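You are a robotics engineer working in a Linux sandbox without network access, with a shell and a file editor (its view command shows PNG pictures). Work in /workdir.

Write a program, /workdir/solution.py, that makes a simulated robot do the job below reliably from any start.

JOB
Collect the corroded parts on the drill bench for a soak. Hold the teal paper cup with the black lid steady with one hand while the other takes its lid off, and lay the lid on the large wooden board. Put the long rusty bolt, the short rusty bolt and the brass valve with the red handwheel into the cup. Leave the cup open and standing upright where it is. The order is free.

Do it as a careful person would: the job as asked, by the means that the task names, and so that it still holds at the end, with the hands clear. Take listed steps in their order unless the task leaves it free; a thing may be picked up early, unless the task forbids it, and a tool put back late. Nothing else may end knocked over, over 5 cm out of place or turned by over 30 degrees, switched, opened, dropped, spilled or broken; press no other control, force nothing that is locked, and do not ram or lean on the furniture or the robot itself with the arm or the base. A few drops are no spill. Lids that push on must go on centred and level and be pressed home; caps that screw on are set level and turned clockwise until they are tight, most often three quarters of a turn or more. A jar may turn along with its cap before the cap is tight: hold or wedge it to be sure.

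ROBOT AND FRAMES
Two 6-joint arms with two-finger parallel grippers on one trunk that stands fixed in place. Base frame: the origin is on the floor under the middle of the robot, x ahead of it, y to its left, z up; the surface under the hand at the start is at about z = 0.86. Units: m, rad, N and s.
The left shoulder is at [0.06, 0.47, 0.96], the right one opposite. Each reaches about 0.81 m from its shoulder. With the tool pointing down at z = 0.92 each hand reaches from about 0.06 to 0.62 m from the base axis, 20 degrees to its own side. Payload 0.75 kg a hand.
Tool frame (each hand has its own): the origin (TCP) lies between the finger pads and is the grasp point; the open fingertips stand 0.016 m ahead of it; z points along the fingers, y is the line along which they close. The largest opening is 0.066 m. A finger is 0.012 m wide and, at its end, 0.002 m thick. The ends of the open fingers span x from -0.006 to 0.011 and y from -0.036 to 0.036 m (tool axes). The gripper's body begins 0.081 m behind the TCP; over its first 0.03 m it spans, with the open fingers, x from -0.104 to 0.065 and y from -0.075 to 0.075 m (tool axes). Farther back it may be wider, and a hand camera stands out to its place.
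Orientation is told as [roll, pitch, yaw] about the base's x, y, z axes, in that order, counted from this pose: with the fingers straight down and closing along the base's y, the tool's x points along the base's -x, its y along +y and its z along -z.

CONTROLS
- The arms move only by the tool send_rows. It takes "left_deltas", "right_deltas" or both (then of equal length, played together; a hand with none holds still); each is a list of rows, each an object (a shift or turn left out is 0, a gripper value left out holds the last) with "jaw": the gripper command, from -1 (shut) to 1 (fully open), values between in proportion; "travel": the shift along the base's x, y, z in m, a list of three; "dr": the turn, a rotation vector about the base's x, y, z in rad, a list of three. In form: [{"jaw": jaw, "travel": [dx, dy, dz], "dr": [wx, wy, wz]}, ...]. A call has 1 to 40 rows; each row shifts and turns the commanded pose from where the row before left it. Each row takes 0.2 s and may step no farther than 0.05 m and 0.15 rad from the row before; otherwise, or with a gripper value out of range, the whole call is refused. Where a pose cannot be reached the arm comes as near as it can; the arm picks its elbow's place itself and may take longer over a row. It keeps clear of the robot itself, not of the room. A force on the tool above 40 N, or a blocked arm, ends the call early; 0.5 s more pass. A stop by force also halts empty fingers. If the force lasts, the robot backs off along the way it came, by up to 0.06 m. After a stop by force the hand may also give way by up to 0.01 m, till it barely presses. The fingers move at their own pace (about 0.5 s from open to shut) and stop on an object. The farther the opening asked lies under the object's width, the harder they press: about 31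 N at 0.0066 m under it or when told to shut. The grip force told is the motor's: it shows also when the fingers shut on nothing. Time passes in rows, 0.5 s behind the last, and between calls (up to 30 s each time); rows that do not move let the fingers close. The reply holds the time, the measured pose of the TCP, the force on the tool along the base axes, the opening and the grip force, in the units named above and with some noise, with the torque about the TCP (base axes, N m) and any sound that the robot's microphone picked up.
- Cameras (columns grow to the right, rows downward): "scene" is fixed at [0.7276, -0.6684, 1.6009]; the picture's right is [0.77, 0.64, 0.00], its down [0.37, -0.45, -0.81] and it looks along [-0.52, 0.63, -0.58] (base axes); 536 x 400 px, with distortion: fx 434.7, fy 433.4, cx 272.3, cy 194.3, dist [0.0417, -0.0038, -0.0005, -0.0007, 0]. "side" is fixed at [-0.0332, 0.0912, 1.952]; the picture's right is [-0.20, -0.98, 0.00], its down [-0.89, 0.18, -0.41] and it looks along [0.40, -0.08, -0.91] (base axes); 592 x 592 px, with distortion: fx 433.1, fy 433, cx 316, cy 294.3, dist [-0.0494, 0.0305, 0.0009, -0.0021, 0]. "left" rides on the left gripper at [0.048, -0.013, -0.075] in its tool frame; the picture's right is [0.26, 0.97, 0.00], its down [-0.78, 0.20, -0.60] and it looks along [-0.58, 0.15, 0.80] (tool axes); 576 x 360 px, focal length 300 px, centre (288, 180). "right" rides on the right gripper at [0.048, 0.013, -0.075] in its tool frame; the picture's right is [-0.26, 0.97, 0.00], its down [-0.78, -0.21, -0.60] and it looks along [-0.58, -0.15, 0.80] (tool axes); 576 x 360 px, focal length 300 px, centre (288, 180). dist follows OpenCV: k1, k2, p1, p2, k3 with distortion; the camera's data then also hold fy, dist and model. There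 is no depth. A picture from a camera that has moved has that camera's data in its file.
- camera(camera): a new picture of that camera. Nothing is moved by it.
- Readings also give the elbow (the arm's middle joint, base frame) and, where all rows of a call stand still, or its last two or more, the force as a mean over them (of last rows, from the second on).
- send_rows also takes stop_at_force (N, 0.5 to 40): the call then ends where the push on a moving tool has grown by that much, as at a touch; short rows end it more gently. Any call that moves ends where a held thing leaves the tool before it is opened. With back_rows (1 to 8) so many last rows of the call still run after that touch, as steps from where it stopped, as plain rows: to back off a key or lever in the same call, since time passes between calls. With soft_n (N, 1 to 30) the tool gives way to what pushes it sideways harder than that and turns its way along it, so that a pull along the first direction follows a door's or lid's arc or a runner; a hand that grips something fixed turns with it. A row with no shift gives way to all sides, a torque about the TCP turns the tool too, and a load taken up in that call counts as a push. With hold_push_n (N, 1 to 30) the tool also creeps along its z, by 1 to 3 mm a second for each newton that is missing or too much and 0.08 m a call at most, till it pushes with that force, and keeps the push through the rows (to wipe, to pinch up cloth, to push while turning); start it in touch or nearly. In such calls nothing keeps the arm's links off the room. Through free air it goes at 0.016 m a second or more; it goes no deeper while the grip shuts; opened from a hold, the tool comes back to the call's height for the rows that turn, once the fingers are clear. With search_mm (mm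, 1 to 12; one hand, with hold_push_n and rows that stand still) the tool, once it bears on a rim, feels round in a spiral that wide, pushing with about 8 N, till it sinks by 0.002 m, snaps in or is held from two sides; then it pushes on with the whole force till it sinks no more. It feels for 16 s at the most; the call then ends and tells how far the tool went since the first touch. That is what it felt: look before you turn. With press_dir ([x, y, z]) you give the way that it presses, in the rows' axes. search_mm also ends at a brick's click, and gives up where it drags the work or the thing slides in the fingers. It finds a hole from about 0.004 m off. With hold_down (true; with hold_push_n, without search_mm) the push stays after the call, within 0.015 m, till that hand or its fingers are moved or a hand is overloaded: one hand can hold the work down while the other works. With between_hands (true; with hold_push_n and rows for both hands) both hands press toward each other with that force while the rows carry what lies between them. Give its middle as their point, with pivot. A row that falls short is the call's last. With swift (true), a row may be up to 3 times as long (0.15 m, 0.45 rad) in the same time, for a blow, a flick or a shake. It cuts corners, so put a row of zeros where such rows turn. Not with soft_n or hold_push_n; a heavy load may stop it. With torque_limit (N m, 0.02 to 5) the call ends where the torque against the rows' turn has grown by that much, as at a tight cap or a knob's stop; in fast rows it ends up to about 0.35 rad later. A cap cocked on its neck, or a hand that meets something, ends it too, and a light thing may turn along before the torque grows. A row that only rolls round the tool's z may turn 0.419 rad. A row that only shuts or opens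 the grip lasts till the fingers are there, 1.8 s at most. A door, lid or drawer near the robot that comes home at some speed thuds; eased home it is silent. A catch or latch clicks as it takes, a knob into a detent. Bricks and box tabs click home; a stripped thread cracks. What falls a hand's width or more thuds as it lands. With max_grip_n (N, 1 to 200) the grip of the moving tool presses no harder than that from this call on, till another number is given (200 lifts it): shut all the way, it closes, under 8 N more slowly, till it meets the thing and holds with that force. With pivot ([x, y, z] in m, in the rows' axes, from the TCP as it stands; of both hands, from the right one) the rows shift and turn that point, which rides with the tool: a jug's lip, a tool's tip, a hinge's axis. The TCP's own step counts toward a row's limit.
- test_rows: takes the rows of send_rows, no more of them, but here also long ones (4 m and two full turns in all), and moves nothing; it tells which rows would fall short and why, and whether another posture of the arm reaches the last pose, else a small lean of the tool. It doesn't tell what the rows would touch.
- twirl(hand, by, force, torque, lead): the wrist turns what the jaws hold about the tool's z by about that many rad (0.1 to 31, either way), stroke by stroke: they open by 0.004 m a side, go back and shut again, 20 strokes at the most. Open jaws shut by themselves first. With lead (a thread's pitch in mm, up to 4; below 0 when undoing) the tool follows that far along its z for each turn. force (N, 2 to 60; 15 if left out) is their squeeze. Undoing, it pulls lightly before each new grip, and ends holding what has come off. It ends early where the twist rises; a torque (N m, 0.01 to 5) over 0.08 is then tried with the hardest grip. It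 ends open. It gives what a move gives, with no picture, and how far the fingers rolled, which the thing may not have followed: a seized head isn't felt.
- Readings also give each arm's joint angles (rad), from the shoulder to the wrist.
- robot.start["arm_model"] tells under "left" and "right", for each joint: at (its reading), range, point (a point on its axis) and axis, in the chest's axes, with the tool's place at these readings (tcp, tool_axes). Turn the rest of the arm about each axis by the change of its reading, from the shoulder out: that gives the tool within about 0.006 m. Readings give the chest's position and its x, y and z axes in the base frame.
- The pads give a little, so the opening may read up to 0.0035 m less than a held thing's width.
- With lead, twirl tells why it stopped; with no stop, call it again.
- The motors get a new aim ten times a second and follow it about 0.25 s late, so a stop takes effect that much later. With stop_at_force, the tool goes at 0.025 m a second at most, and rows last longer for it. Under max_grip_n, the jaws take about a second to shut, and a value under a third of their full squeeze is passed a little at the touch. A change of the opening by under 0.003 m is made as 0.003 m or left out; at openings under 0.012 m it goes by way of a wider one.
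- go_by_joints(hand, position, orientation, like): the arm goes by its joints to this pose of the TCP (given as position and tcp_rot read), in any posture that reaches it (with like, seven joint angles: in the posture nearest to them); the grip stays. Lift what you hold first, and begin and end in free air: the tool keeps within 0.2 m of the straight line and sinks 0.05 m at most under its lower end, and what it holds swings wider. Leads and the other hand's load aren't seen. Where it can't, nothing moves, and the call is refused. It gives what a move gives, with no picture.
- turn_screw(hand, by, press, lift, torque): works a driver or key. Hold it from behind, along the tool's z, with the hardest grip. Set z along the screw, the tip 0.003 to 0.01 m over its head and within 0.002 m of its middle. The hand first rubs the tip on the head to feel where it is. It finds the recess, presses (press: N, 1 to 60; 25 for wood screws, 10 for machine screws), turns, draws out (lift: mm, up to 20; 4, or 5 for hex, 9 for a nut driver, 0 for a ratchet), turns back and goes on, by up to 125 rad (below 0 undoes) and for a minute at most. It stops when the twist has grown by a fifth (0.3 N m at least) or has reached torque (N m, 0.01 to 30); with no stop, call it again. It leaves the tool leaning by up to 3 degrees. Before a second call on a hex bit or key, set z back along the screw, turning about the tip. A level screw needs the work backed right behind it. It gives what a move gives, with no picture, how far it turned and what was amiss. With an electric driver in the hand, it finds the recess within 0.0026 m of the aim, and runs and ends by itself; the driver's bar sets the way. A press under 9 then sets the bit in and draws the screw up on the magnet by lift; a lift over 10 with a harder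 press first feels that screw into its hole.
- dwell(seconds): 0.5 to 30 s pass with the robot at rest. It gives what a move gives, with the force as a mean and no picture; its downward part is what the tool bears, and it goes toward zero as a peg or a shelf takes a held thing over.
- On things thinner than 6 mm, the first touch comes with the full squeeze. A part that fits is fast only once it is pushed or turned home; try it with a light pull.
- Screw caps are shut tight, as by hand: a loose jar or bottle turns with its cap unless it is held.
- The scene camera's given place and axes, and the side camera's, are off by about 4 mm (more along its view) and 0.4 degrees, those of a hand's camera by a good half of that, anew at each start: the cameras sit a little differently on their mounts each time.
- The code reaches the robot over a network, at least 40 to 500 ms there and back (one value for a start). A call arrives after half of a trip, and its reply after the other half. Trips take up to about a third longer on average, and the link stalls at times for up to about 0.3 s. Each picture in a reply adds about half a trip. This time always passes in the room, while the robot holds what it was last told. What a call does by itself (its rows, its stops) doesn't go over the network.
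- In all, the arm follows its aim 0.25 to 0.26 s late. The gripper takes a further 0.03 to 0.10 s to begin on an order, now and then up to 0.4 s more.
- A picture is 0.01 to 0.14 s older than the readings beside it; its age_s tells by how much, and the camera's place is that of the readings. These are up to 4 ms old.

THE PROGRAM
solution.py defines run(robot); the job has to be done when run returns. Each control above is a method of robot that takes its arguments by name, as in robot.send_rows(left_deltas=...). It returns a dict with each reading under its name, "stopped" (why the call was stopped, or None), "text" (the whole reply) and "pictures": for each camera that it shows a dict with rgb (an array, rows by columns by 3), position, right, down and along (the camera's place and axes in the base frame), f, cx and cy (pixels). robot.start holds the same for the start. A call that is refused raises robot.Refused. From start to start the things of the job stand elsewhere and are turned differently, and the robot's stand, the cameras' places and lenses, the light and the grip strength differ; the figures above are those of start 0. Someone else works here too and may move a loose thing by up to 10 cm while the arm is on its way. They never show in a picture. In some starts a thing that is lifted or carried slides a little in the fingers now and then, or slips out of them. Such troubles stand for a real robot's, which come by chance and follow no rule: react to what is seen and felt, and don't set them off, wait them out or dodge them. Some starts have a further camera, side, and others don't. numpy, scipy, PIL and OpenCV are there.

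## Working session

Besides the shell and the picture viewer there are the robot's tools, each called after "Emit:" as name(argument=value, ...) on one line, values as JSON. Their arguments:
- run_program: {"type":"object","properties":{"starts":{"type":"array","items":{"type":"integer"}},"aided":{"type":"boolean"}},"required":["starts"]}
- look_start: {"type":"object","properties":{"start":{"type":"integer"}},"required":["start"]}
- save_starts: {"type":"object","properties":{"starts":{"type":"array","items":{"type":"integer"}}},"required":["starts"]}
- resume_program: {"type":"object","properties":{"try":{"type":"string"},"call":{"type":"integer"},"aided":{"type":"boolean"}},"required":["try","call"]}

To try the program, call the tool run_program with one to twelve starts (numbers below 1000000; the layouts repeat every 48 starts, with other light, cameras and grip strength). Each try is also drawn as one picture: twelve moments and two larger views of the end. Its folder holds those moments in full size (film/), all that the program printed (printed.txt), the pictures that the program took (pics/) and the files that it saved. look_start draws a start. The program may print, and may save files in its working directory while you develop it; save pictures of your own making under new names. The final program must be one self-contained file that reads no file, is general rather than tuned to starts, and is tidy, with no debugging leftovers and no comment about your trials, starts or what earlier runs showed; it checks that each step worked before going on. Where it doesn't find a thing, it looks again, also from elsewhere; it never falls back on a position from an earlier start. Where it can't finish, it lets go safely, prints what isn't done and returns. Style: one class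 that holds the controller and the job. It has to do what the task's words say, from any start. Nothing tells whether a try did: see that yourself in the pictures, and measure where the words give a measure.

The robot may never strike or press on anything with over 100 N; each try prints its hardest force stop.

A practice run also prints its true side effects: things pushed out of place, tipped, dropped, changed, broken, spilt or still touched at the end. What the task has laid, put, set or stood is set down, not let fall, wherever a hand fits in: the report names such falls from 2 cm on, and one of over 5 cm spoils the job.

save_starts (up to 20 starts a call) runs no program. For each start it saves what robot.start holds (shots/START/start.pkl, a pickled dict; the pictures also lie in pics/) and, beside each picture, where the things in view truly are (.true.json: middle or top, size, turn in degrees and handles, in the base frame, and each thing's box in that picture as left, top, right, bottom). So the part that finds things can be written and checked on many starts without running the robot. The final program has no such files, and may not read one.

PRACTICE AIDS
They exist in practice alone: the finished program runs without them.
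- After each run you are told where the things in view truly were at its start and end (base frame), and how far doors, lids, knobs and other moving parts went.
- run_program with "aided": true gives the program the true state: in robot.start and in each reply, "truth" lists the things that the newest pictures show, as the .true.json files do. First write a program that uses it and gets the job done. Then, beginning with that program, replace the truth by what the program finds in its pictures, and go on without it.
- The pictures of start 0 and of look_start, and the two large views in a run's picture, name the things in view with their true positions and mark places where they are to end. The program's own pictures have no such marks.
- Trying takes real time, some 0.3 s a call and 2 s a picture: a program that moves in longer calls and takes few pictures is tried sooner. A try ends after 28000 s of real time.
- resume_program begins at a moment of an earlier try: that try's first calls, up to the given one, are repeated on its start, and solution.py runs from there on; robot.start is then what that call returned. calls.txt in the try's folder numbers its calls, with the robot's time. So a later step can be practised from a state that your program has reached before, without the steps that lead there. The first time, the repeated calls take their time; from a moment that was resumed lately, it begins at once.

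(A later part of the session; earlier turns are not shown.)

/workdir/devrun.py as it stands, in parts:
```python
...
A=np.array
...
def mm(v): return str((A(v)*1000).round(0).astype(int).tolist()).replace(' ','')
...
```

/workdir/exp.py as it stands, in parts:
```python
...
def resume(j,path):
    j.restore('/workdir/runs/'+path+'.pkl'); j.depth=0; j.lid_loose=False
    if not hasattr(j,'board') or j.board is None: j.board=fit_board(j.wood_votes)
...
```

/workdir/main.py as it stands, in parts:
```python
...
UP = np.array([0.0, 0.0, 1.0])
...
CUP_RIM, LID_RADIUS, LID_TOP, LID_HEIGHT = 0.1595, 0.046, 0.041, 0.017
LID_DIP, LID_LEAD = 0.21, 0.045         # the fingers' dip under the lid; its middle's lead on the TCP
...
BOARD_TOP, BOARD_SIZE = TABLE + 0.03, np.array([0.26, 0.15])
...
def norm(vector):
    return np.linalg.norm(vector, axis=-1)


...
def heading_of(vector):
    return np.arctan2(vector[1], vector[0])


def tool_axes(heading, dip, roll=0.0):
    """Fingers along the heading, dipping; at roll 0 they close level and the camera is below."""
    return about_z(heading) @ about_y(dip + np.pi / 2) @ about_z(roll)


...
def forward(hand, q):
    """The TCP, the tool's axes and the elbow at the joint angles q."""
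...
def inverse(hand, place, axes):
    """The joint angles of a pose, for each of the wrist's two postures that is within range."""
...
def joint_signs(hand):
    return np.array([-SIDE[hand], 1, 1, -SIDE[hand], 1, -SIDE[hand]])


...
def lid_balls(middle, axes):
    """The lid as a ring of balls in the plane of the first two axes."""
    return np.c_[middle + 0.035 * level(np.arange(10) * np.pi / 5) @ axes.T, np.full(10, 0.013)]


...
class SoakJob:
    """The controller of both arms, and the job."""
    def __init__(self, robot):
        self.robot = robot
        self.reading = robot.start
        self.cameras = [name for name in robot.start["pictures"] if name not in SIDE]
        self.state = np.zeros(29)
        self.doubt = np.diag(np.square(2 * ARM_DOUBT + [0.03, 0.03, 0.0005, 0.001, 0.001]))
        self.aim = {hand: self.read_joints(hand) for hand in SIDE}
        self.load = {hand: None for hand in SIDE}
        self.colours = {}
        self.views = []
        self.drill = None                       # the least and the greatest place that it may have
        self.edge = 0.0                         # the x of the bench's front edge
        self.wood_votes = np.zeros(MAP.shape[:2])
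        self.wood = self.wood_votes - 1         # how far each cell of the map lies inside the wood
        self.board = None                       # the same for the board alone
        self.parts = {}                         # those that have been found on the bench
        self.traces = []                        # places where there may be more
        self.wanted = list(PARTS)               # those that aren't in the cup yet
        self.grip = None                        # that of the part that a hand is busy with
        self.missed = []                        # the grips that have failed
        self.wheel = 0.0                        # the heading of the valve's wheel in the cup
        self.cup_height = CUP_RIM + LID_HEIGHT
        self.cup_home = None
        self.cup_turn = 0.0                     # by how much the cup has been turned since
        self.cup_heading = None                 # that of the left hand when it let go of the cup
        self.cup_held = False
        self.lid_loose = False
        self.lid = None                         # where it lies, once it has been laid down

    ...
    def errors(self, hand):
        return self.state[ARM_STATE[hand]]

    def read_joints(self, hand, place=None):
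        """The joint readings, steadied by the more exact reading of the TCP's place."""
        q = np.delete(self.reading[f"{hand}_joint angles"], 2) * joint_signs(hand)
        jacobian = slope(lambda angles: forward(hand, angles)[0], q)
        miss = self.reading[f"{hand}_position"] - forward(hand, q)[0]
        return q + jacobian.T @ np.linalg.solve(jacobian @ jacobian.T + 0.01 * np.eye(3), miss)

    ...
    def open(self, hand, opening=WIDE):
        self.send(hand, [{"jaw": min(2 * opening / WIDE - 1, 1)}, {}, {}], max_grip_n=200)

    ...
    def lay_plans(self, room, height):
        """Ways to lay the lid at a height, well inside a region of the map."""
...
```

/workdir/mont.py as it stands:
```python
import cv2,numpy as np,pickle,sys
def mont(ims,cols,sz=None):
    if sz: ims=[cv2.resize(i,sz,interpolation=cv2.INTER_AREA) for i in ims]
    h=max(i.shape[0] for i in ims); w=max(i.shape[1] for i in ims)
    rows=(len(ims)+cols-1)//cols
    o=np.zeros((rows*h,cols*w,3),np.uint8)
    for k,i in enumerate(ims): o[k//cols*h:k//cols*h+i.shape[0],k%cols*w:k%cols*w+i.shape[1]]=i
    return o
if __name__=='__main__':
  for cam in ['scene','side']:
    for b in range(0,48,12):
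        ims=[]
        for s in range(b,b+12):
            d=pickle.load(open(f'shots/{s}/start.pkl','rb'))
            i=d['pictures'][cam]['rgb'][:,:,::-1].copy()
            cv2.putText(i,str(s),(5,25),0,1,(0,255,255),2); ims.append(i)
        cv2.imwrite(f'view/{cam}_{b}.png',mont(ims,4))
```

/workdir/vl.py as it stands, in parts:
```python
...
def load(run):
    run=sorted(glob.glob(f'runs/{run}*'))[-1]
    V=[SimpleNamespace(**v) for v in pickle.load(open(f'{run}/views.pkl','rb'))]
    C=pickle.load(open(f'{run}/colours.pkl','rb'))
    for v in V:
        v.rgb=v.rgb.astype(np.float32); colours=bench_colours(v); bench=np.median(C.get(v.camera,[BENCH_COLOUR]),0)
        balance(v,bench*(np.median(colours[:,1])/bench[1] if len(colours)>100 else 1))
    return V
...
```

```bash
cd /workdir && for r in 055_start104 053_start113 056_start131 058_start110 061_start134 064_start141 055_start132 058_start111 066_start145; do echo "== $r"; grep -A14 "<take_lid.*True" runs/$r/log.txt | grep -E "take_lid|lay_lid|lid_on|thud|draw" | cut -c1-130; done; sed -n 60,80p runs/066_start145/log.txt | cut -c1-200
```

```text
== 055_start104
105   187  <take_lid(0) True from 81 cup[333,150,941]y69t0 lid[333,121,1084]y56t15
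122   220  <lay_lid(0.89) True from 105 cup[332,149,941]y69t0 lid[513,-76,898]y-5t0
126   225 <lid_on_board() True from 122 cup[332,149,941]y69t0 lid[513,-76,898]y-5t0
== 053_start113
104   153  <take_lid(0) True from 85 cup[481,101,941]y135t1 lid[473,77,1089]y127t13
118   173  <lay_lid(0.89) True from 104 cup[481,100,941]y135t0 lid[534,-75,898]y100t0
== 056_start131
100   161  <take_lid(0) True from 80 cup[391,119,941]y108t0 lid[370,106,1083]y129t14
115   188  <lay_lid(0.89) True from 100 cup[392,119,941]y108t0 lid[565,-187,898]y54t0
119   194 <lid_on_board() True from 115 cup[392,119,941]y108t0 lid[565,-187,898]y54t0
== 058_start110
116   202  <take_lid(0.001) True from 97 cup[324,165,941]y-44t0 lid[323,145,1086]y-56t13
134   232  <lay_lid(0.89) True from 116 cup[324,165,941]y-44t0 lid[523,109,898]y-65t0
137   240 <lid_on_board() False from 134 cup[324,165,941]y-44t0 lid[523,109,898]y-65t0
== 061_start134
 95   142  <take_lid(0) True from 76 cup[296,84,941]y-160t0 lid[291,74,1086]y-152t12
109   164  <lay_lid(0.89) True from 95 cup[296,84,941]y-160t0 lid[522,-67,898]y156t0
113   169 <lid_on_board() True from 109 cup[296,84,941]y-160t0 lid[522,-67,898]y156t0
== 064_start141
101   171  <take_lid(0) True from 80 cup[353,27,941]y-81t0 lid[348,17,1086]y-70t14
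115   196  <lay_lid(0.89) True from 101 cup[353,27,941]y-81t0 lid[536,-67,898]y-82t0
118   200 <lid_on_board() True from 115 cup[353,27,941]y-81t0 lid[536,-67,898]y-82t0
== 055_start132
106   164  <take_lid(0) True from 85 cup[414,139,941]y171t1 lid[407,130,1085]y172t12
121   186  <lay_lid(0.89) True from 106 cup[414,139,941]y171t0 lid[634,-66,898]y150t0
124   190 <lid_on_board() True from 121 cup[414,139,941]y171t0 lid[634,-66,898]y150t0
== 058_start111
 92   141  <take_lid(0) True from 72 cup[402,126,942]y172t1 lid[398,119,1104]y177t11
106   164  <lay_lid(0.89) True from 92 cup[402,126,942]y172t1 lid[537,-7,898]y163t0
109   168 <lid_on_board() True from 106 cup[402,126,942]y172t1 lid[537,-7,898]y163t0
== 066_start145
103   166  <take_lid(0) True from 81 cup[295,205,941]y80t0 lid[297,177,1084]y70t14
103   166  <lay_lid(0.89) False from 103 cup[295,205,941]y80t0 lid[297,177,1084]y70t14
103   166  <lay_lid(0.89) False from 103 cup[295,205,941]y80t0 lid[297,177,1084]y70t14
103   166  <lay_lid(0.89) False from 103 cup[295,205,941]y80t0 lid[297,177,1084]y70t14
103   166  <lay_lid(0.89) False from 103 cup[295,205,941]y80t0 lid[297,177,1084]y70t14
120   193  <lay_lid(0.86) True from 103 cup[295,205,941]y80t0 lid[438,-297,941]y-11t24
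133   209  <look_at([512,-292,860]) view from 130 
133   209 <lid_on_board() False from 120 cup[295,205,941]y81t0 lid[531,-253,868]y-44t180
143   222  closed l [291,212,888] F [ 1. -9. -5.] op 0.0579 11.2 cup[296,207,941]y80t1 lid[531,-253,868]y-44t180
147   227 <regrip_cup() True from 133 cup[296,206,941]y80t0 lid[531,-253,868]y-44t180
152   233  sight right True False [305,205,941] [-0.2 -0.2] cup[296,207,941]y80t0
152   233 <calibrate(right,1) True from 147 
159   246   notice right w0.080 v:[10,-1]1d f0.90m0.06b0.28c0.62 s:[8,-2]-1d f0.76m0.02b0.07c0.20
162   250   notice right w0.080 v:[9,-1]1d f0.81m0.17b0.24c0.78
165   256   inhand valve send_rows [-34,2,1] op 0.0315 21.2 dip 76 xup -0.25 t 0
166   257   closed r [308,-224,880] F [ 4.  5. -0.] op 0.0315 21.1 cup[295,207,941]y80t0 valve[276,-214,888]y159t0
168   262  <pick(right,valve) {end=0.00 roll=0.00 tilt=0.25 lean=0.00} from 152 cup[295,207,941]y80t0 valve[324,-219,975]y158t1
169   263   inhand valve go_by_joints [-26,4,30] op 0.0297 21.1 dip 79 xup -0.16 t 77
171   267   inhand valve go_by_joints [-24,-4,22] op 0.0286 21.0 dip 3 xup 0.94 t 168
175   272   SLID valve 51 dip 70.0 q [  48. -137.  -22.] F 27.0
175   272  <put_in_cup({end=0.00 roll=0.00 tilt=0.25 lean=0.00}) False from 168 cup[295,207,941]y80t0 valve[303,238,1077]y82t149
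178   280   inhand valve go_by_joints [-29,6,29] op 0.0284 20.4 dip 79 xup -0.16 t 75
184   290   NOTE send_rows stopped in row 3 (right hand): the held thing left []
184   290   inhand valve send_rows [-59,5,25] op 0.0 16.2 dip 76 xup -0.25 t 118
185   292   inhand valve send_rows [-57,6,3] op 0.0 16.2 dip 76 xup -0.25 t 118
188   298  <free_from_part() True from 175 cup[295,207,941]y80t0 valve[254,-210,891]y-11t118
```

```bash
cd /workdir && cat vv.py; cat vl.py; cat > t71.py <<'E'
import glob,re,cv2,numpy as np
rs='055_start104 066_start145 053_start113 058_start110 061_start134 058_start125 061_start130 066_start149 066_start146 066_start153 066_start154 066_start155'.split()
ims=[]
for r in rs:
    ps=sorted(glob.glob(f'runs/{r}/pics/*.png')); 
    sc=[i for i,p in enumerate(ps) if 'scene' in p]
    L=[l for l in open(f'runs/{r}/log.txt') if 'inhand lid' in l][0]; lead=re.search(r'\[.*?\]',L).group()
    # first scene picture after the last left picture of hold_cup
    lefts=[i for i,p in enumerate(ps) if 'left' in p]
    k=[i for i in sc if i>lefts[7 if len(lefts)>7 else -1]][0]
    p=[q for q in ps[k:] if 'right' in q][0]
    im=cv2.imread(p); cv2.putText(im,r+lead,(5,20),0,.6,(0,0,255),2); ims.append(cv2.resize(im,None,fx=.72,fy=.72))
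cv2.imwrite('view/c.png',np.vstack([np.hstack(ims[i:i+3]) for i in range(0,12,3)]))
E
python t71.py
```

```text
"""vv.py RUN:n,n,.. ... : montage of the program's views by call number"""
import sys,pickle,cv2,glob,os,numpy as np
from mont import mont
ims=[]
for a in sys.argv[1:]:
    run,ns=a.split(':'); run=sorted(glob.glob(f'runs/{run}*'))[-1]; ns=list(map(int,ns.split(',')))
    vs=pickle.load(open(run+'/views.pkl','rb'))
    for n in ns:
        v=min(vs,key=lambda v:abs(v['n']-n)); i=v['rgb'][...,::-1].copy(); i=(255*(i/255.)**.8).astype(np.uint8)
        s=float(os.environ.get('S',.7)); i=cv2.resize(i,None,fx=s,fy=s,interpolation=cv2.INTER_AREA)
        cv2.putText(i,f"{run[-3:]} {v['n']}",(5,18),0,.6,(0,255,255),2); ims.append(i)
cv2.imwrite('view/c.png',mont(ims,int(os.environ.get('C',4))))
from devrun import *
from mont import mont
def load(run):
    run=sorted(glob.glob(f'runs/{run}*'))[-1]
    V=[SimpleNamespace(**v) for v in pickle.load(open(f'{run}/views.pkl','rb'))]
    C=pickle.load(open(f'{run}/colours.pkl','rb'))
    for v in V:
        v.rgb=v.rgb.astype(np.float32); colours=bench_colours(v); bench=np.median(C.get(v.camera,[BENCH_COLOUR]),0)
        balance(v,bench*(np.median(colours[:,1])/bench[1] if len(colours)>100 else 1))
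    return V
def at(V,n): return min(V,key=lambda v:abs(v.n-n))
def bgr(v): return v.rgb[...,::-1].astype(np.uint8).copy()
def save(ims,c=3,s=1): cv2.imwrite('view/c.png',mont([cv2.resize(i,None,fx=s,fy=s,interpolation=cv2.INTER_AREA) for i in ims],c))
```

View /workdir/view/c.png

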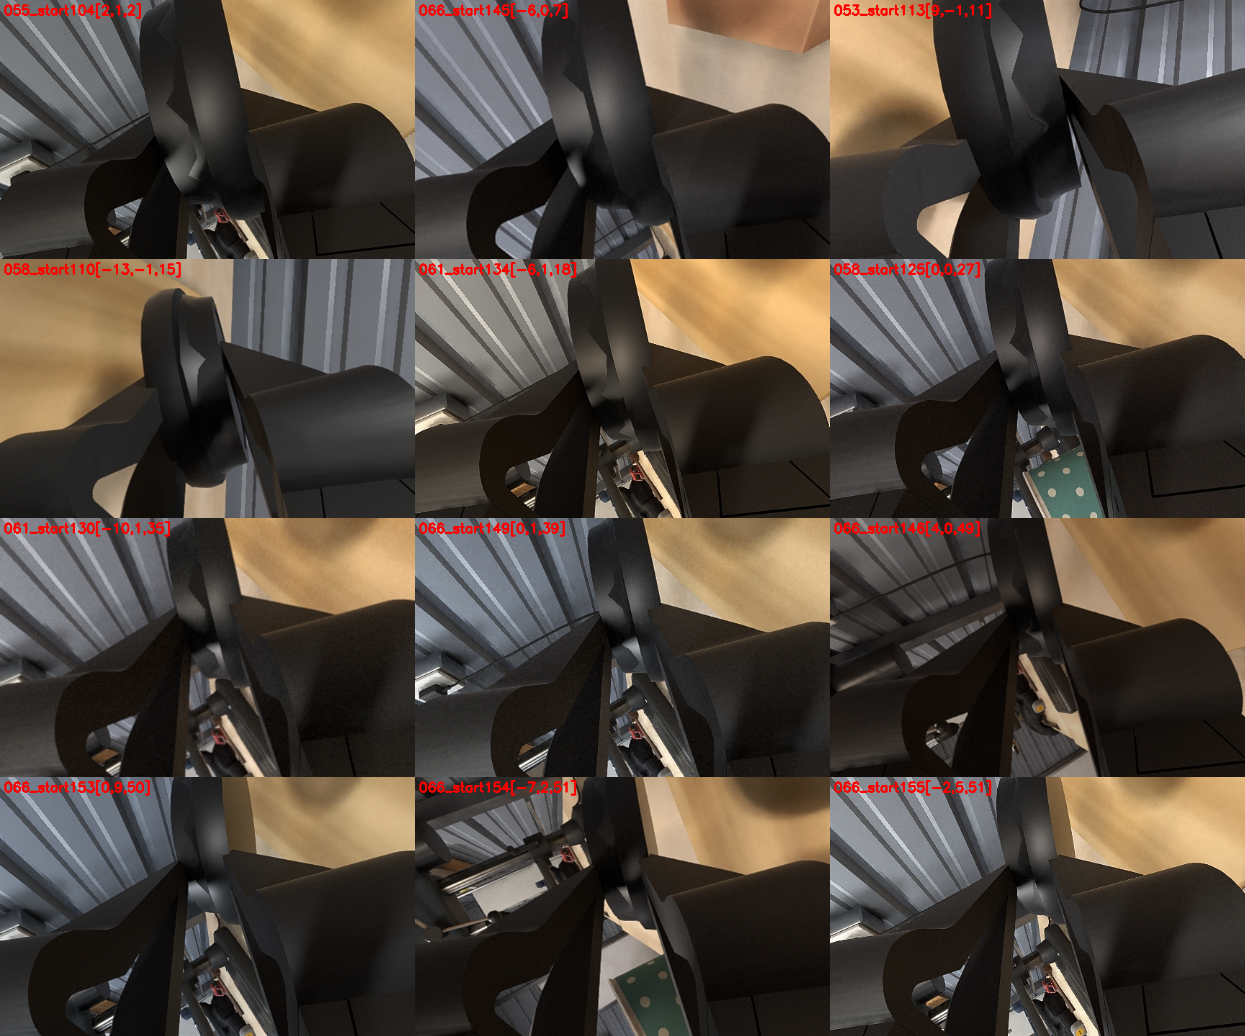

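```bash
cd /workdir && cat > off.py <<'E'
from devrun import *
class FakeRobot:
    class Refused(Exception): pass
def offline(path):
    d=pickle.load(open('/workdir/runs/'+path+'.pkl','rb')); j=SoakJob.__new__(SoakJob); vars(j).update(d); j.views=[]; j.robot=FakeRobot
    return j
def put(j,h,q):
    q=q-j.errors(h)[:6]; j.reading[h+'_joint angles']=np.insert(q*joint_signs(h),2,0); j.reading[h+'_position']=forward(h,q)[0]
E
cat > t72.py <<'E'
from off import *
for path in ('066_start145/snap81','058_start110/prep','066_start154/prep','066_start155/prep'):
    j=offline(path)
    if not hasattr(j,'lid_loose'): j.lid_loose=False
    j.load['right']=lid_balls(LID_LEAD * UP, np.eye(3)[:, [0, 2, 1]]); j.lid=None; j.cup_height=CUP_RIM
    for roll in (np.pi/2,-np.pi/2):
        q=inverse('right',A([.3,.1,1.09]),tool_axes(1.1,.21,roll))[0]; put(j,'right',q)
        t=time.time(); P=j.lay_plans(j.board,BOARD_TOP)
        print(path,roll,len(P),round(time.time()-t,1),[(mm(p.spot),round(p.cost,2),np.degrees(p.first).round()) for p in P[:2]])
E
python t72.py
```

```text
066_start145/snap81 1.5707963267948966 0 0.1 []
066_start145/snap81 -1.5707963267948966 0 0.1 []
058_start110/prep 1.5707963267948966 4 0.2 [('[536,140,890]', np.float64(2.73), array([  46.,   55.,   35., -141.,  -34., -134.])), ('[536,140,890]', np.float64(2.79), array([ 58.,  55.,  35., -39.,  34., 134.]))]
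058_start110/prep -1.5707963267948966 3 0.2 [('[536,140,890]', np.float64(2.73), array([  46.,   55.,   35., -141.,  -34.,   46.])), ('[536,140,890]', np.float64(2.8), array([  46.,   55.,   35.,   39.,   34., -134.]))]
066_start154/prep 1.5707963267948966 4 0.4 [('[584,80,890]', np.float64(2.13), array([40., 49., 46., 44., 31., 39.])), ('[584,80,890]', np.float64(2.16), array([ 53.,  49.,  46., 136., -31., -39.]))]
066_start154/prep -1.5707963267948966 4 0.4 [('[584,80,890]', np.float64(2.06), array([  40.,   49.,   46., -136.,  -31.,   39.])), ('[584,80,890]', np.float64(2.06), array([ 53.,  49.,  46., -44.,  31., -39.]))]
066_start155/prep 1.5707963267948966 4 0.4 [('[632,32,890]', np.float64(2.2), array([ 47.,  50.,  45., 136., -31., -40.])), ('[632,32,890]', np.float64(2.22), array([35., 50., 45., 44., 31., 40.]))]
066_start155/prep -1.5707963267948966 4 0.3 [('[632,32,890]', np.float64(2.11), array([ 47.,  50.,  45., -44.,  31., -40.])), ('[632,32,890]', np.float64(2.12), array([  35.,   50.,   45., -136.,  -31.,   40.]))]
```

```bash
cd /workdir && cat > t72.py <<'E'
from off import *
j=offline('066_start145/snap81')
j.load['right']=lid_balls(LID_LEAD * UP, np.eye(3)[:, [0, 2, 1]]); j.lid=None; j.cup_height=CUP_RIM
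q=inverse('right',A([.3,.1,1.09]),tool_axes(1.1,.21,np.pi/2))[0]; put(j,'right',q)
p0=j.plan
def pl(h,options,world,*a,**k):
    options=sorted(options,key=lambda o:norm(o.spot-SHOULDER['right']))[:42]
    for o in options:
        R=o.poses[0][1]; dip=np.arcsin(-R[2,2]); by=heading_of(R[:,2])-heading_of(o.spot-SHOULDER['right'])
        if abs(by)<.4 and dip<.5: print(mm(o.spot),round(norm((o.spot-SHOULDER['right'])[:2]),3),round(by,1),[[np.degrees(q).round().tolist() for q in inverse(h,*p)] for p in o.poses[:2]],[round(norm(p[0]-HAND*p[1][:,2]-SHOULDER[h]),3) for p in o.poses])
    return p0(h,options,world,*a,**k)
j.plan=pl
print(j.lay_plans(j.board,BOARD_TOP))
E
python t72.py
```

```text
[548,140,890] 0.781 -0.3 [[], [[57.0, 59.0, 37.0, -47.0, 29.0, 143.0], [57.0, 59.0, 37.0, 133.0, -29.0, -37.0]]] [np.float64(0.6), np.float64(0.59), np.float64(0.559), np.float64(0.569)]
[548,140,890] 0.781 -0.0 [[[51.0, 52.0, 39.0, -0.0, 24.0, 90.0]], [[51.0, 55.0, 46.0, -0.0, 15.0, 90.0]]] [np.float64(0.588), np.float64(0.578), np.float64(0.543), np.float64(0.554)]
[548,140,890] 0.781 0.3 [[], [[45.0, 59.0, 37.0, 47.0, 29.0, 37.0], [45.0, 59.0, 37.0, -133.0, -29.0, -143.0]]] [np.float64(0.6), np.float64(0.59), np.float64(0.559), np.float64(0.569)]
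[560,140,890] 0.789 -0.3 [[], []] [np.float64(0.607), np.float64(0.598), np.float64(0.566), np.float64(0.577)]
[560,140,890] 0.789 -0.0 [[], [[51.0, 57.0, 41.0, -0.0, 17.0, 90.0]]] [np.float64(0.595), np.float64(0.585), np.float64(0.551), np.float64(0.562)]
[560,140,890] 0.789 0.3 [[], []] [np.float64(0.607), np.float64(0.598), np.float64(0.566), np.float64(0.577)]
[]
```

```bash
cd /workdir && cat > t73.py <<'E'
import glob,re
out=[]
for r in sorted(glob.glob('runs/05[3-9]*')+glob.glob('runs/0[6-9]*')):
    try: L=open(r+'/log.txt').read().split('\n')
    except: continue
    for i,l in enumerate(L):
        m=re.search(r'closed (\w) \[(.*?)\] F \[(.*?)\] op ([\d.]+) ([\d.]+).*valve\[(.*?)\]y(-?\d+)t(\d+)',l)
        if not m: continue
        ih=re.search(r'inhand valve.*?(\[.*?\]).*dip (\d+) xup ([-.\d]+)',L[i-1])
        pk=re.search(r'\{(.*?)\}',L[i+1]+L[i+2]+L[i+3])
        hv=[x for x in L[i+1:i+12] if re.search('hover valve|SLID valve',x)]
        h=re.search(r'(hover|SLID) valve (\d+) dip ([-\d]+)',hv[0]) if hv else None
        z=int(m[2].split(',')[2])
        out.append((r[5:8]+'_'+r[14:],m[1],z,m[3].split()[-1],float(m[4]),float(m[5]),'t'+m[8],ih and ih[1],ih and ih[2],pk and pk[1].replace('end=','e').replace('roll=','r').replace('tilt=','t').replace('lean=','l'),h and (h[1][0]+h[2]+' d'+h[3])))
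for o in out: print(*o)
E
python t73.py
```

```text
053_102 r 885 -0. 0.0292 32.7 t1 [-25,-3,4] 66 e0.00 r0.00 t0.25 l0.35 S10 d23
053_103 r 877 6. 0.03 33.2 t1 [-25,-2,-5] 76 e3.14 r0.00 t0.25 l0.00 h3 d16
053_106 r 878 8. 0.0 18.1 t0 None None None None
053_106 r 878 4. 0.0311 23.1 t0 [-31,7,6] 61 e0.00 r0.00 t0.50 l0.00 S39 d63
053_106 r 878 8. 0.03 22.6 t0 [-28,8,-4] 76 e3.14 r0.00 t0.25 l0.00 h4 d16
053_113 r 879 10. 0.0298 23.4 t0 [-25,6,-3] 76 e0.00 r0.00 t0.25 l0.00 h4 d17
055_104 r 877 6. 0.03 32.5 t1 [-23,-2,-5] 76 e3.14 r0.00 t0.25 l0.00 h6 d19
055_107 r 881 0. 0.0307 33.0 t0 [-28,5,1] 73 e3.14 r0.00 t0.25 l-0.17 S18 d32
055_124 r 881 11. 0.0297 33.0 t1 [-23,5,-2] 76 e0.00 r0.00 t0.25 l0.00 h1 d16
055_131 r 878 6. 0.0299 24.3 t0 [-26,-5,-4] 76 e3.14 r0.00 t0.25 l0.00 h5 d17
055_132 r 878 6. 0.0297 26.2 t1 [-23,2,-5] 76 e0.00 r0.00 t0.25 l0.00 S14 d29
055_133 r 878 4. 0.0296 32.9 t0 [-32,3,-2] 76 e3.14 r0.00 t0.25 l0.00 h2 d14
056_116 r 879 13. 0.0299 27.2 t0 [-28,1,-2] 76 e0.00 r0.00 t0.25 l0.00 S19 d23
056_123 r 879 12. 0.0297 21.0 t1 [-24,-1,-3] 76 e0.00 r0.00 t0.25 l0.00 h3 d17
056_124 r 880 22. 0.0299 33.2 t0 [-24,4,-2] 76 e3.14 r0.00 t0.25 l0.00 h1 d14
056_131 r 878 5. 0.0299 25.5 t0 [-26,-4,-3] 75 None None
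056_131 r 878 8. 0.0191 24.9 t117 [-41,-5,-2] 76 None None
056_131 r 878 8. 0.0276 25.2 t114 [-27,-13,-8] 76 None None
056_131 r 881 8. 0.0251 24.9 t180 [-18,-2,2] 61 e0.00 r0.00 t0.50 l0.00 S24 d7
056_133 r 878 2. 0.0296 33.0 t0 [-33,3,-2] 76 e0.00 r0.00 t0.25 l0.00 h2 d16
057_108 r 878 9. 0.0299 22.5 t0 [-31,1,-3] 76 e0.00 r0.00 t0.25 l0.00 S9 d23
057_120 r 879 2. 0.0311 29.6 t0 [-26,-1,-3] 75 e3.14 r0.00 t0.25 l0.00 S9 d23
057_122 r 878 9. 0.0312 33.4 t0 [-34,4,-1] 76 e0.00 r0.00 t0.25 l0.00 S11 d21
057_128 r 879 10. 0.0298 24.7 t1 [-26,-5,-3] 75 e0.00 r0.00 t0.25 l0.00 h2 d16
057_135 r 878 8. 0.0298 32.8 t0 [-23,2,-5] 76 e0.00 r0.00 t0.25 l0.00 h3 d16
057_140 r 878 10. 0.0299 32.6 t1 [-34,-3,-1] 76 e3.14 r0.00 t0.25 l0.00 h3 d16
057_142 r 877 6. 0.0298 29.0 t0 [-24,0,-5] 76 e0.00 r0.00 t0.25 l0.00 h3 d16
057_143 r 878 1. 0.0 0.0 t0 None None None None
057_143 r 878 4. 0.03 32.0 t0 [-22,2,-4] 76 e3.14 r0.00 t0.25 l0.00 None
057_143 r 881 6. 0.03 31.8 t61 [-36,-9,11] 73 e3.14 r0.00 t0.25 l0.17 S46 d64
057_143 r 880 10. 0.0281 32.3 t81 [-25,8,15] 61 e0.00 r0.00 t0.50 l0.00 S31 d57
057_143 r 879 12. 0.0274 31.4 t84 [-23,9,15] 61 e0.00 r0.00 t0.50 l0.00 S14 d32
058_108 r 877 6. 0.0299 22.8 t2 [-30,1,-3] 76 e0.00 r0.00 t0.25 l0.00 h2 d16
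058_109 r 879 11. 0.0298 32.1 t0 [-29,1,-2] 76 e3.14 r0.00 t0.25 l0.00 h1 d16
058_110 r 878 8. 0.0296 33.1 t0 [-29,-2,-3] 76 e0.00 r0.00 t0.25 l0.00 h2 d16
058_111 r 881 16. 0.0299 24.9 t0 [-30,-8,0] 76 e0.00 r0.00 t0.25 l0.00 h2 d16
058_117 r 879 10. 0.0299 32.9 t0 [-26,4,-3] 75 e0.00 r0.00 t0.25 l0.00 h2 d16
058_118 r 877 7. 0.0 23.7 t0 [44,-2,-22] 76 None None
058_118 r 878 1. 0.0297 30.2 t2 [-39,-1,-2] 76 e0.00 r0.00 t0.25 l0.00 h6 d16
058_119 r 880 16. 0.0299 23.2 t0 [-29,-1,-1] 76 e3.14 r0.00 t0.25 l0.00 h2 d17
058_121 r 878 11. 0.0298 33.1 t0 [-26,-2,-4] 75 e3.14 r0.00 t0.25 l0.00 h3 d17
058_125 r 879 6. 0.0296 32.6 t1 [-29,2,-2] 76 e0.00 r0.00 t0.25 l0.00 h3 d16
061_126 r 878 4. 0.0308 6.9 t0 [-24,4,-4] 76 e3.14 r0.00 t0.25 l0.00 h2 d17
061_126 r 877 6. 0.0296 32.8 t1 None None e3.14 r0.00 t0.25 l0.00 h2 d17
061_127 r 877 3. 0.0302 7.3 t0 [-20,7,-6] 75 e3.14 r0.00 t0.25 l0.00 h4 d17
061_127 r 877 7. 0.03 27.9 t0 None None e3.14 r0.00 t0.25 l0.00 h4 d17
061_129 r 879 13. 0.0304 6.4 t0 [-27,-5,-3] 76 e3.14 r0.00 t0.25 l0.00 h2 d17
061_129 r 879 9. 0.0299 24.5 t0 None None e3.14 r0.00 t0.25 l0.00 h2 d17
061_130 r 881 22. 0.047 7.1 t0 None None e0.00 r0.00 t0.25 l0.00 h2 d14
061_130 r 881 18. 0.03 27.2 t0 [-21,-6,-2] 76 e0.00 r0.00 t0.25 l0.00 h2 d14
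061_134 r 879 2. 0.0304 7.7 t0 [-17,0,-5] 75 e3.14 r0.00 t0.25 l0.00 h2 d17
061_134 r 879 3. 0.0297 30.9 t2 None None e3.14 r0.00 t0.25 l0.00 h2 d17
061_136 r 879 10. 0.0458 5.3 t0 None None e0.00 r0.00 t0.25 l0.00 S6 d19
061_136 r 879 12. 0.0298 29.5 t0 [-27,0,-3] 75 e0.00 r0.00 t0.25 l0.00 S6 d19
061_137 r 877 5. 0.0304 5.9 t0 [-31,-4,-4] 76 e3.14 r0.00 t0.25 l0.00 h5 d16
061_137 r 877 4. 0.0296 32.6 t1 None None e3.14 r0.00 t0.25 l0.00 h5 d16
061_138 r 879 8. 0.0442 7.6 t0 None None None None
061_138 r 879 10. 0.0421 33.2 t0 None None None None
061_138 r 880 23. 0.0471 8.4 t0 None None None None
061_138 r 880 23. 0.0447 33.3 t0 None None None None
061_138 r 879 11. 0.0432 6.9 t0 None None e0.00 r0.00 t0.25 l0.00 h3 d16
061_138 r 879 11. 0.0299 32.5 t0 [-24,8,-3] 76 e0.00 r0.00 t0.25 l0.00 h3 d16
061_139 r 877 6. 0.0302 8.5 t0 [-29,7,-3] 76 e3.14 r0.00 t0.25 l0.00 h5 d16
061_139 r 877 7. 0.0299 31.7 t0 None None e3.14 r0.00 t0.25 l0.00 h5 d16
061_141 r 879 9. 0.0304 7.2 t0 [-25,4,-3] 75 e0.00 r0.00 t0.25 l0.00 h1 d14
061_141 r 879 8. 0.0297 32.7 t2 None None e0.00 r0.00 t0.25 l0.00 h1 d14
064_126 r 882 -1. 0.0313 33.3 t0 [-28,2,1] 76 e3.14 r0.00 t0.25 l0.00 S9 d21
064_136 r 880 -0. 0.0302 28.9 t3 [-26,-1,-3] 76 None None
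064_136 r 880 0. 0.031 28.9 t0 [-25,-1,-2] 76 e0.00 r0.00 t0.25 l0.00 S5 d17
064_138 r 880 -1. 0.0296 33.3 t1 [-29,-8,-2] 76 e3.14 r0.00 t0.25 l0.00 S5 d16
064_141 r 881 -1. 0.0311 33.2 t0 [-24,4,-1] 76 e0.00 r0.00 t0.25 l0.00 h1 d16
066_144 r 879 1. 0.0297 27.1 t1 [-30,-1,-2] 76 e0.00 r0.00 t0.25 l0.00 h3 d16
066_145 r 880 -0. 0.0315 21.1 t0 [-34,2,1] 76 e0.00 r0.00 t0.25 l0.00 S51 d70
066_146 r 878 1. 0.0295 32.6 t3 [-33,0,-3] 76 e0.00 r0.00 t0.25 l0.00 h7 d16
066_147 r 879 1. 0.03 32.8 t1 [-30,0,-1] 76 e0.00 r0.00 t0.25 l0.00 h6 d16
066_148 r 880 -0. 0.031 33.0 t0 [-28,6,-1] 76 e0.00 r0.00 t0.25 l0.00 h1 d16
066_149 r 878 0. 0.0296 28.9 t1 [-24,8,-4] 76 e3.14 r0.00 t0.25 l0.00 h4 d16
066_150 r 880 -0. 0.0313 24.3 t0 [-27,3,5] 61 e0.00 r0.00 t0.50 l0.00 S17 d40
066_151 r 879 0. 0.0308 32.7 t0 [-25,-2,-3] 76 e0.00 r0.00 t0.25 l0.00 S34 d47
066_152 r 878 1. 0.03 21.6 t1 [-23,-2,-4] 76 e0.00 r0.00 t0.25 l0.00 S19 d37
066_153 r 880 -0. 0.0298 23.0 t1 [-26,1,-2] 75 e3.14 r0.00 t0.25 l0.00 h4 d17
066_154 r 878 -0. 0.0297 33.6 t1 [-31,6,-3] 76 e0.00 r0.00 t0.25 l0.00 h5 d17
066_155 r 882 0. 0.0308 27.3 t0 [-28,4,2] 73 e3.14 r0.00 t0.25 l-0.17 S28 d36
066_155 r 884 0. 0.0292 27.5 t8 None None e3.14 r0.00 t0.25 l-0.17 S21 d34
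066_155 r 884 -0. 0.0308 27.0 t0 [-29,4,3] 73 None None
066_155 r 883 0. 0.0276 26.5 t83 None None e0.00 r0.00 t0.25 l-0.17 S12 d19
```

```bash
cd /workdir && grep -nE "pick\(|collect|calibrate\(right,1|open_cup|SLID|inhand valve|closed r" runs/066_start151/log.txt | cut -c1-170 | head -14; ls runs/066_start151/*.pkl; cat ed.py
```

```text
36:102   154   closed r [448,66,1053] F [-3. -5.  3.] op 0.0156 8.3 cup[453,88,941]y-114t0 lid[457,110,1042]y-112t12
44:118   191 <open_cup() True from 60 cup[453,87,941]y-114t0 lid[613,-93,898]y-167t0
51:130   206 <calibrate(right,1) True from 127 
54:143   227   inhand valve send_rows [-25,-2,-3] op 0.0308 33.6 dip 76 xup -0.24 t 0
55:144   228   closed r [314,-367,879] F [5. 3. 0.] op 0.0308 32.7 cup[453,88,941]y-114t0 valve[324,-388,888]y121t0
56:146   232   inhand valve send_rows [-25,-3,14] op 0.0312 33.7 dip 76 xup -0.24 t 35
57:146   232  <pick(right,valve) {end=0.00 roll=0.00 tilt=0.25 lean=0.00} from 130 cup[453,87,941]y-114t0 valve[329,-354,960]y121t35
58:156   244   SLID valve 34 dip 47.0 q [59. 69. 32.] F 3.0
61:162   257   inhand valve send_rows [-23,-3,26] op 0.03 29.6 dip 35 xup 0.82 t 129
69:171   272 <collect(valve) True from 130 cup[454,90,943]y-114t3 valve[453,89,1007]y-134t135
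73:186   302   closed r [366,-191,878] F [-2.  0.  0.] op 0.011 33.2 cup[454,89,942]y-114t2 long bolt[363,-188,868]y-47t3
74:188   307  <pick(right,long bolt) {end=3.14 roll=0.00 tilt=0.25 lean=0.00} from 171 cup[454,89,942]y-114t2 long bolt[403,-206,953]y-47t2
75:195   318   SLID long bolt 9 dip 11.0 q [64. 73. 35.] F 8.0
84:208   343 <collect(long bolt) True from 171 cup[454,89,942]y-114t2 long bolt[473,85,921]y-58t73
runs/066_start151/colours.pkl
runs/066_start151/prep.pkl
runs/066_start151/snap118.pkl
runs/066_start151/snap171.pkl
runs/066_start151/snap208.pkl
runs/066_start151/snap260.pkl
runs/066_start151/snap81.pkl
runs/066_start151/views.pkl
def sub(f,a,b):
    f='/workdir/src/'+{'a':'a_geometry.py','b':'b_vision.py','c':'c_things.py','d':'d_controller.py','e':'e_job.py','z':'z_run.py'}[f] if len(f)==1 else f
    s=open(f).read(); assert s.count(a)==1,(f,s.count(a),a); open(f,'w').write(s.replace(a,b))
def between(f,a,z,b):
    f='/workdir/src/'+{'a':'a_geometry.py','b':'b_vision.py','c':'c_things.py','d':'d_controller.py','e':'e_job.py','z':'z_run.py'}[f] if len(f)==1 else f
    s=open(f).read(); assert s.count(a)==1,(f,s.count(a),a); i=s.index(a); k=s.index(z,i) if z else len(s); open(f,'w').write(s[:i]+b+s[k:])
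```

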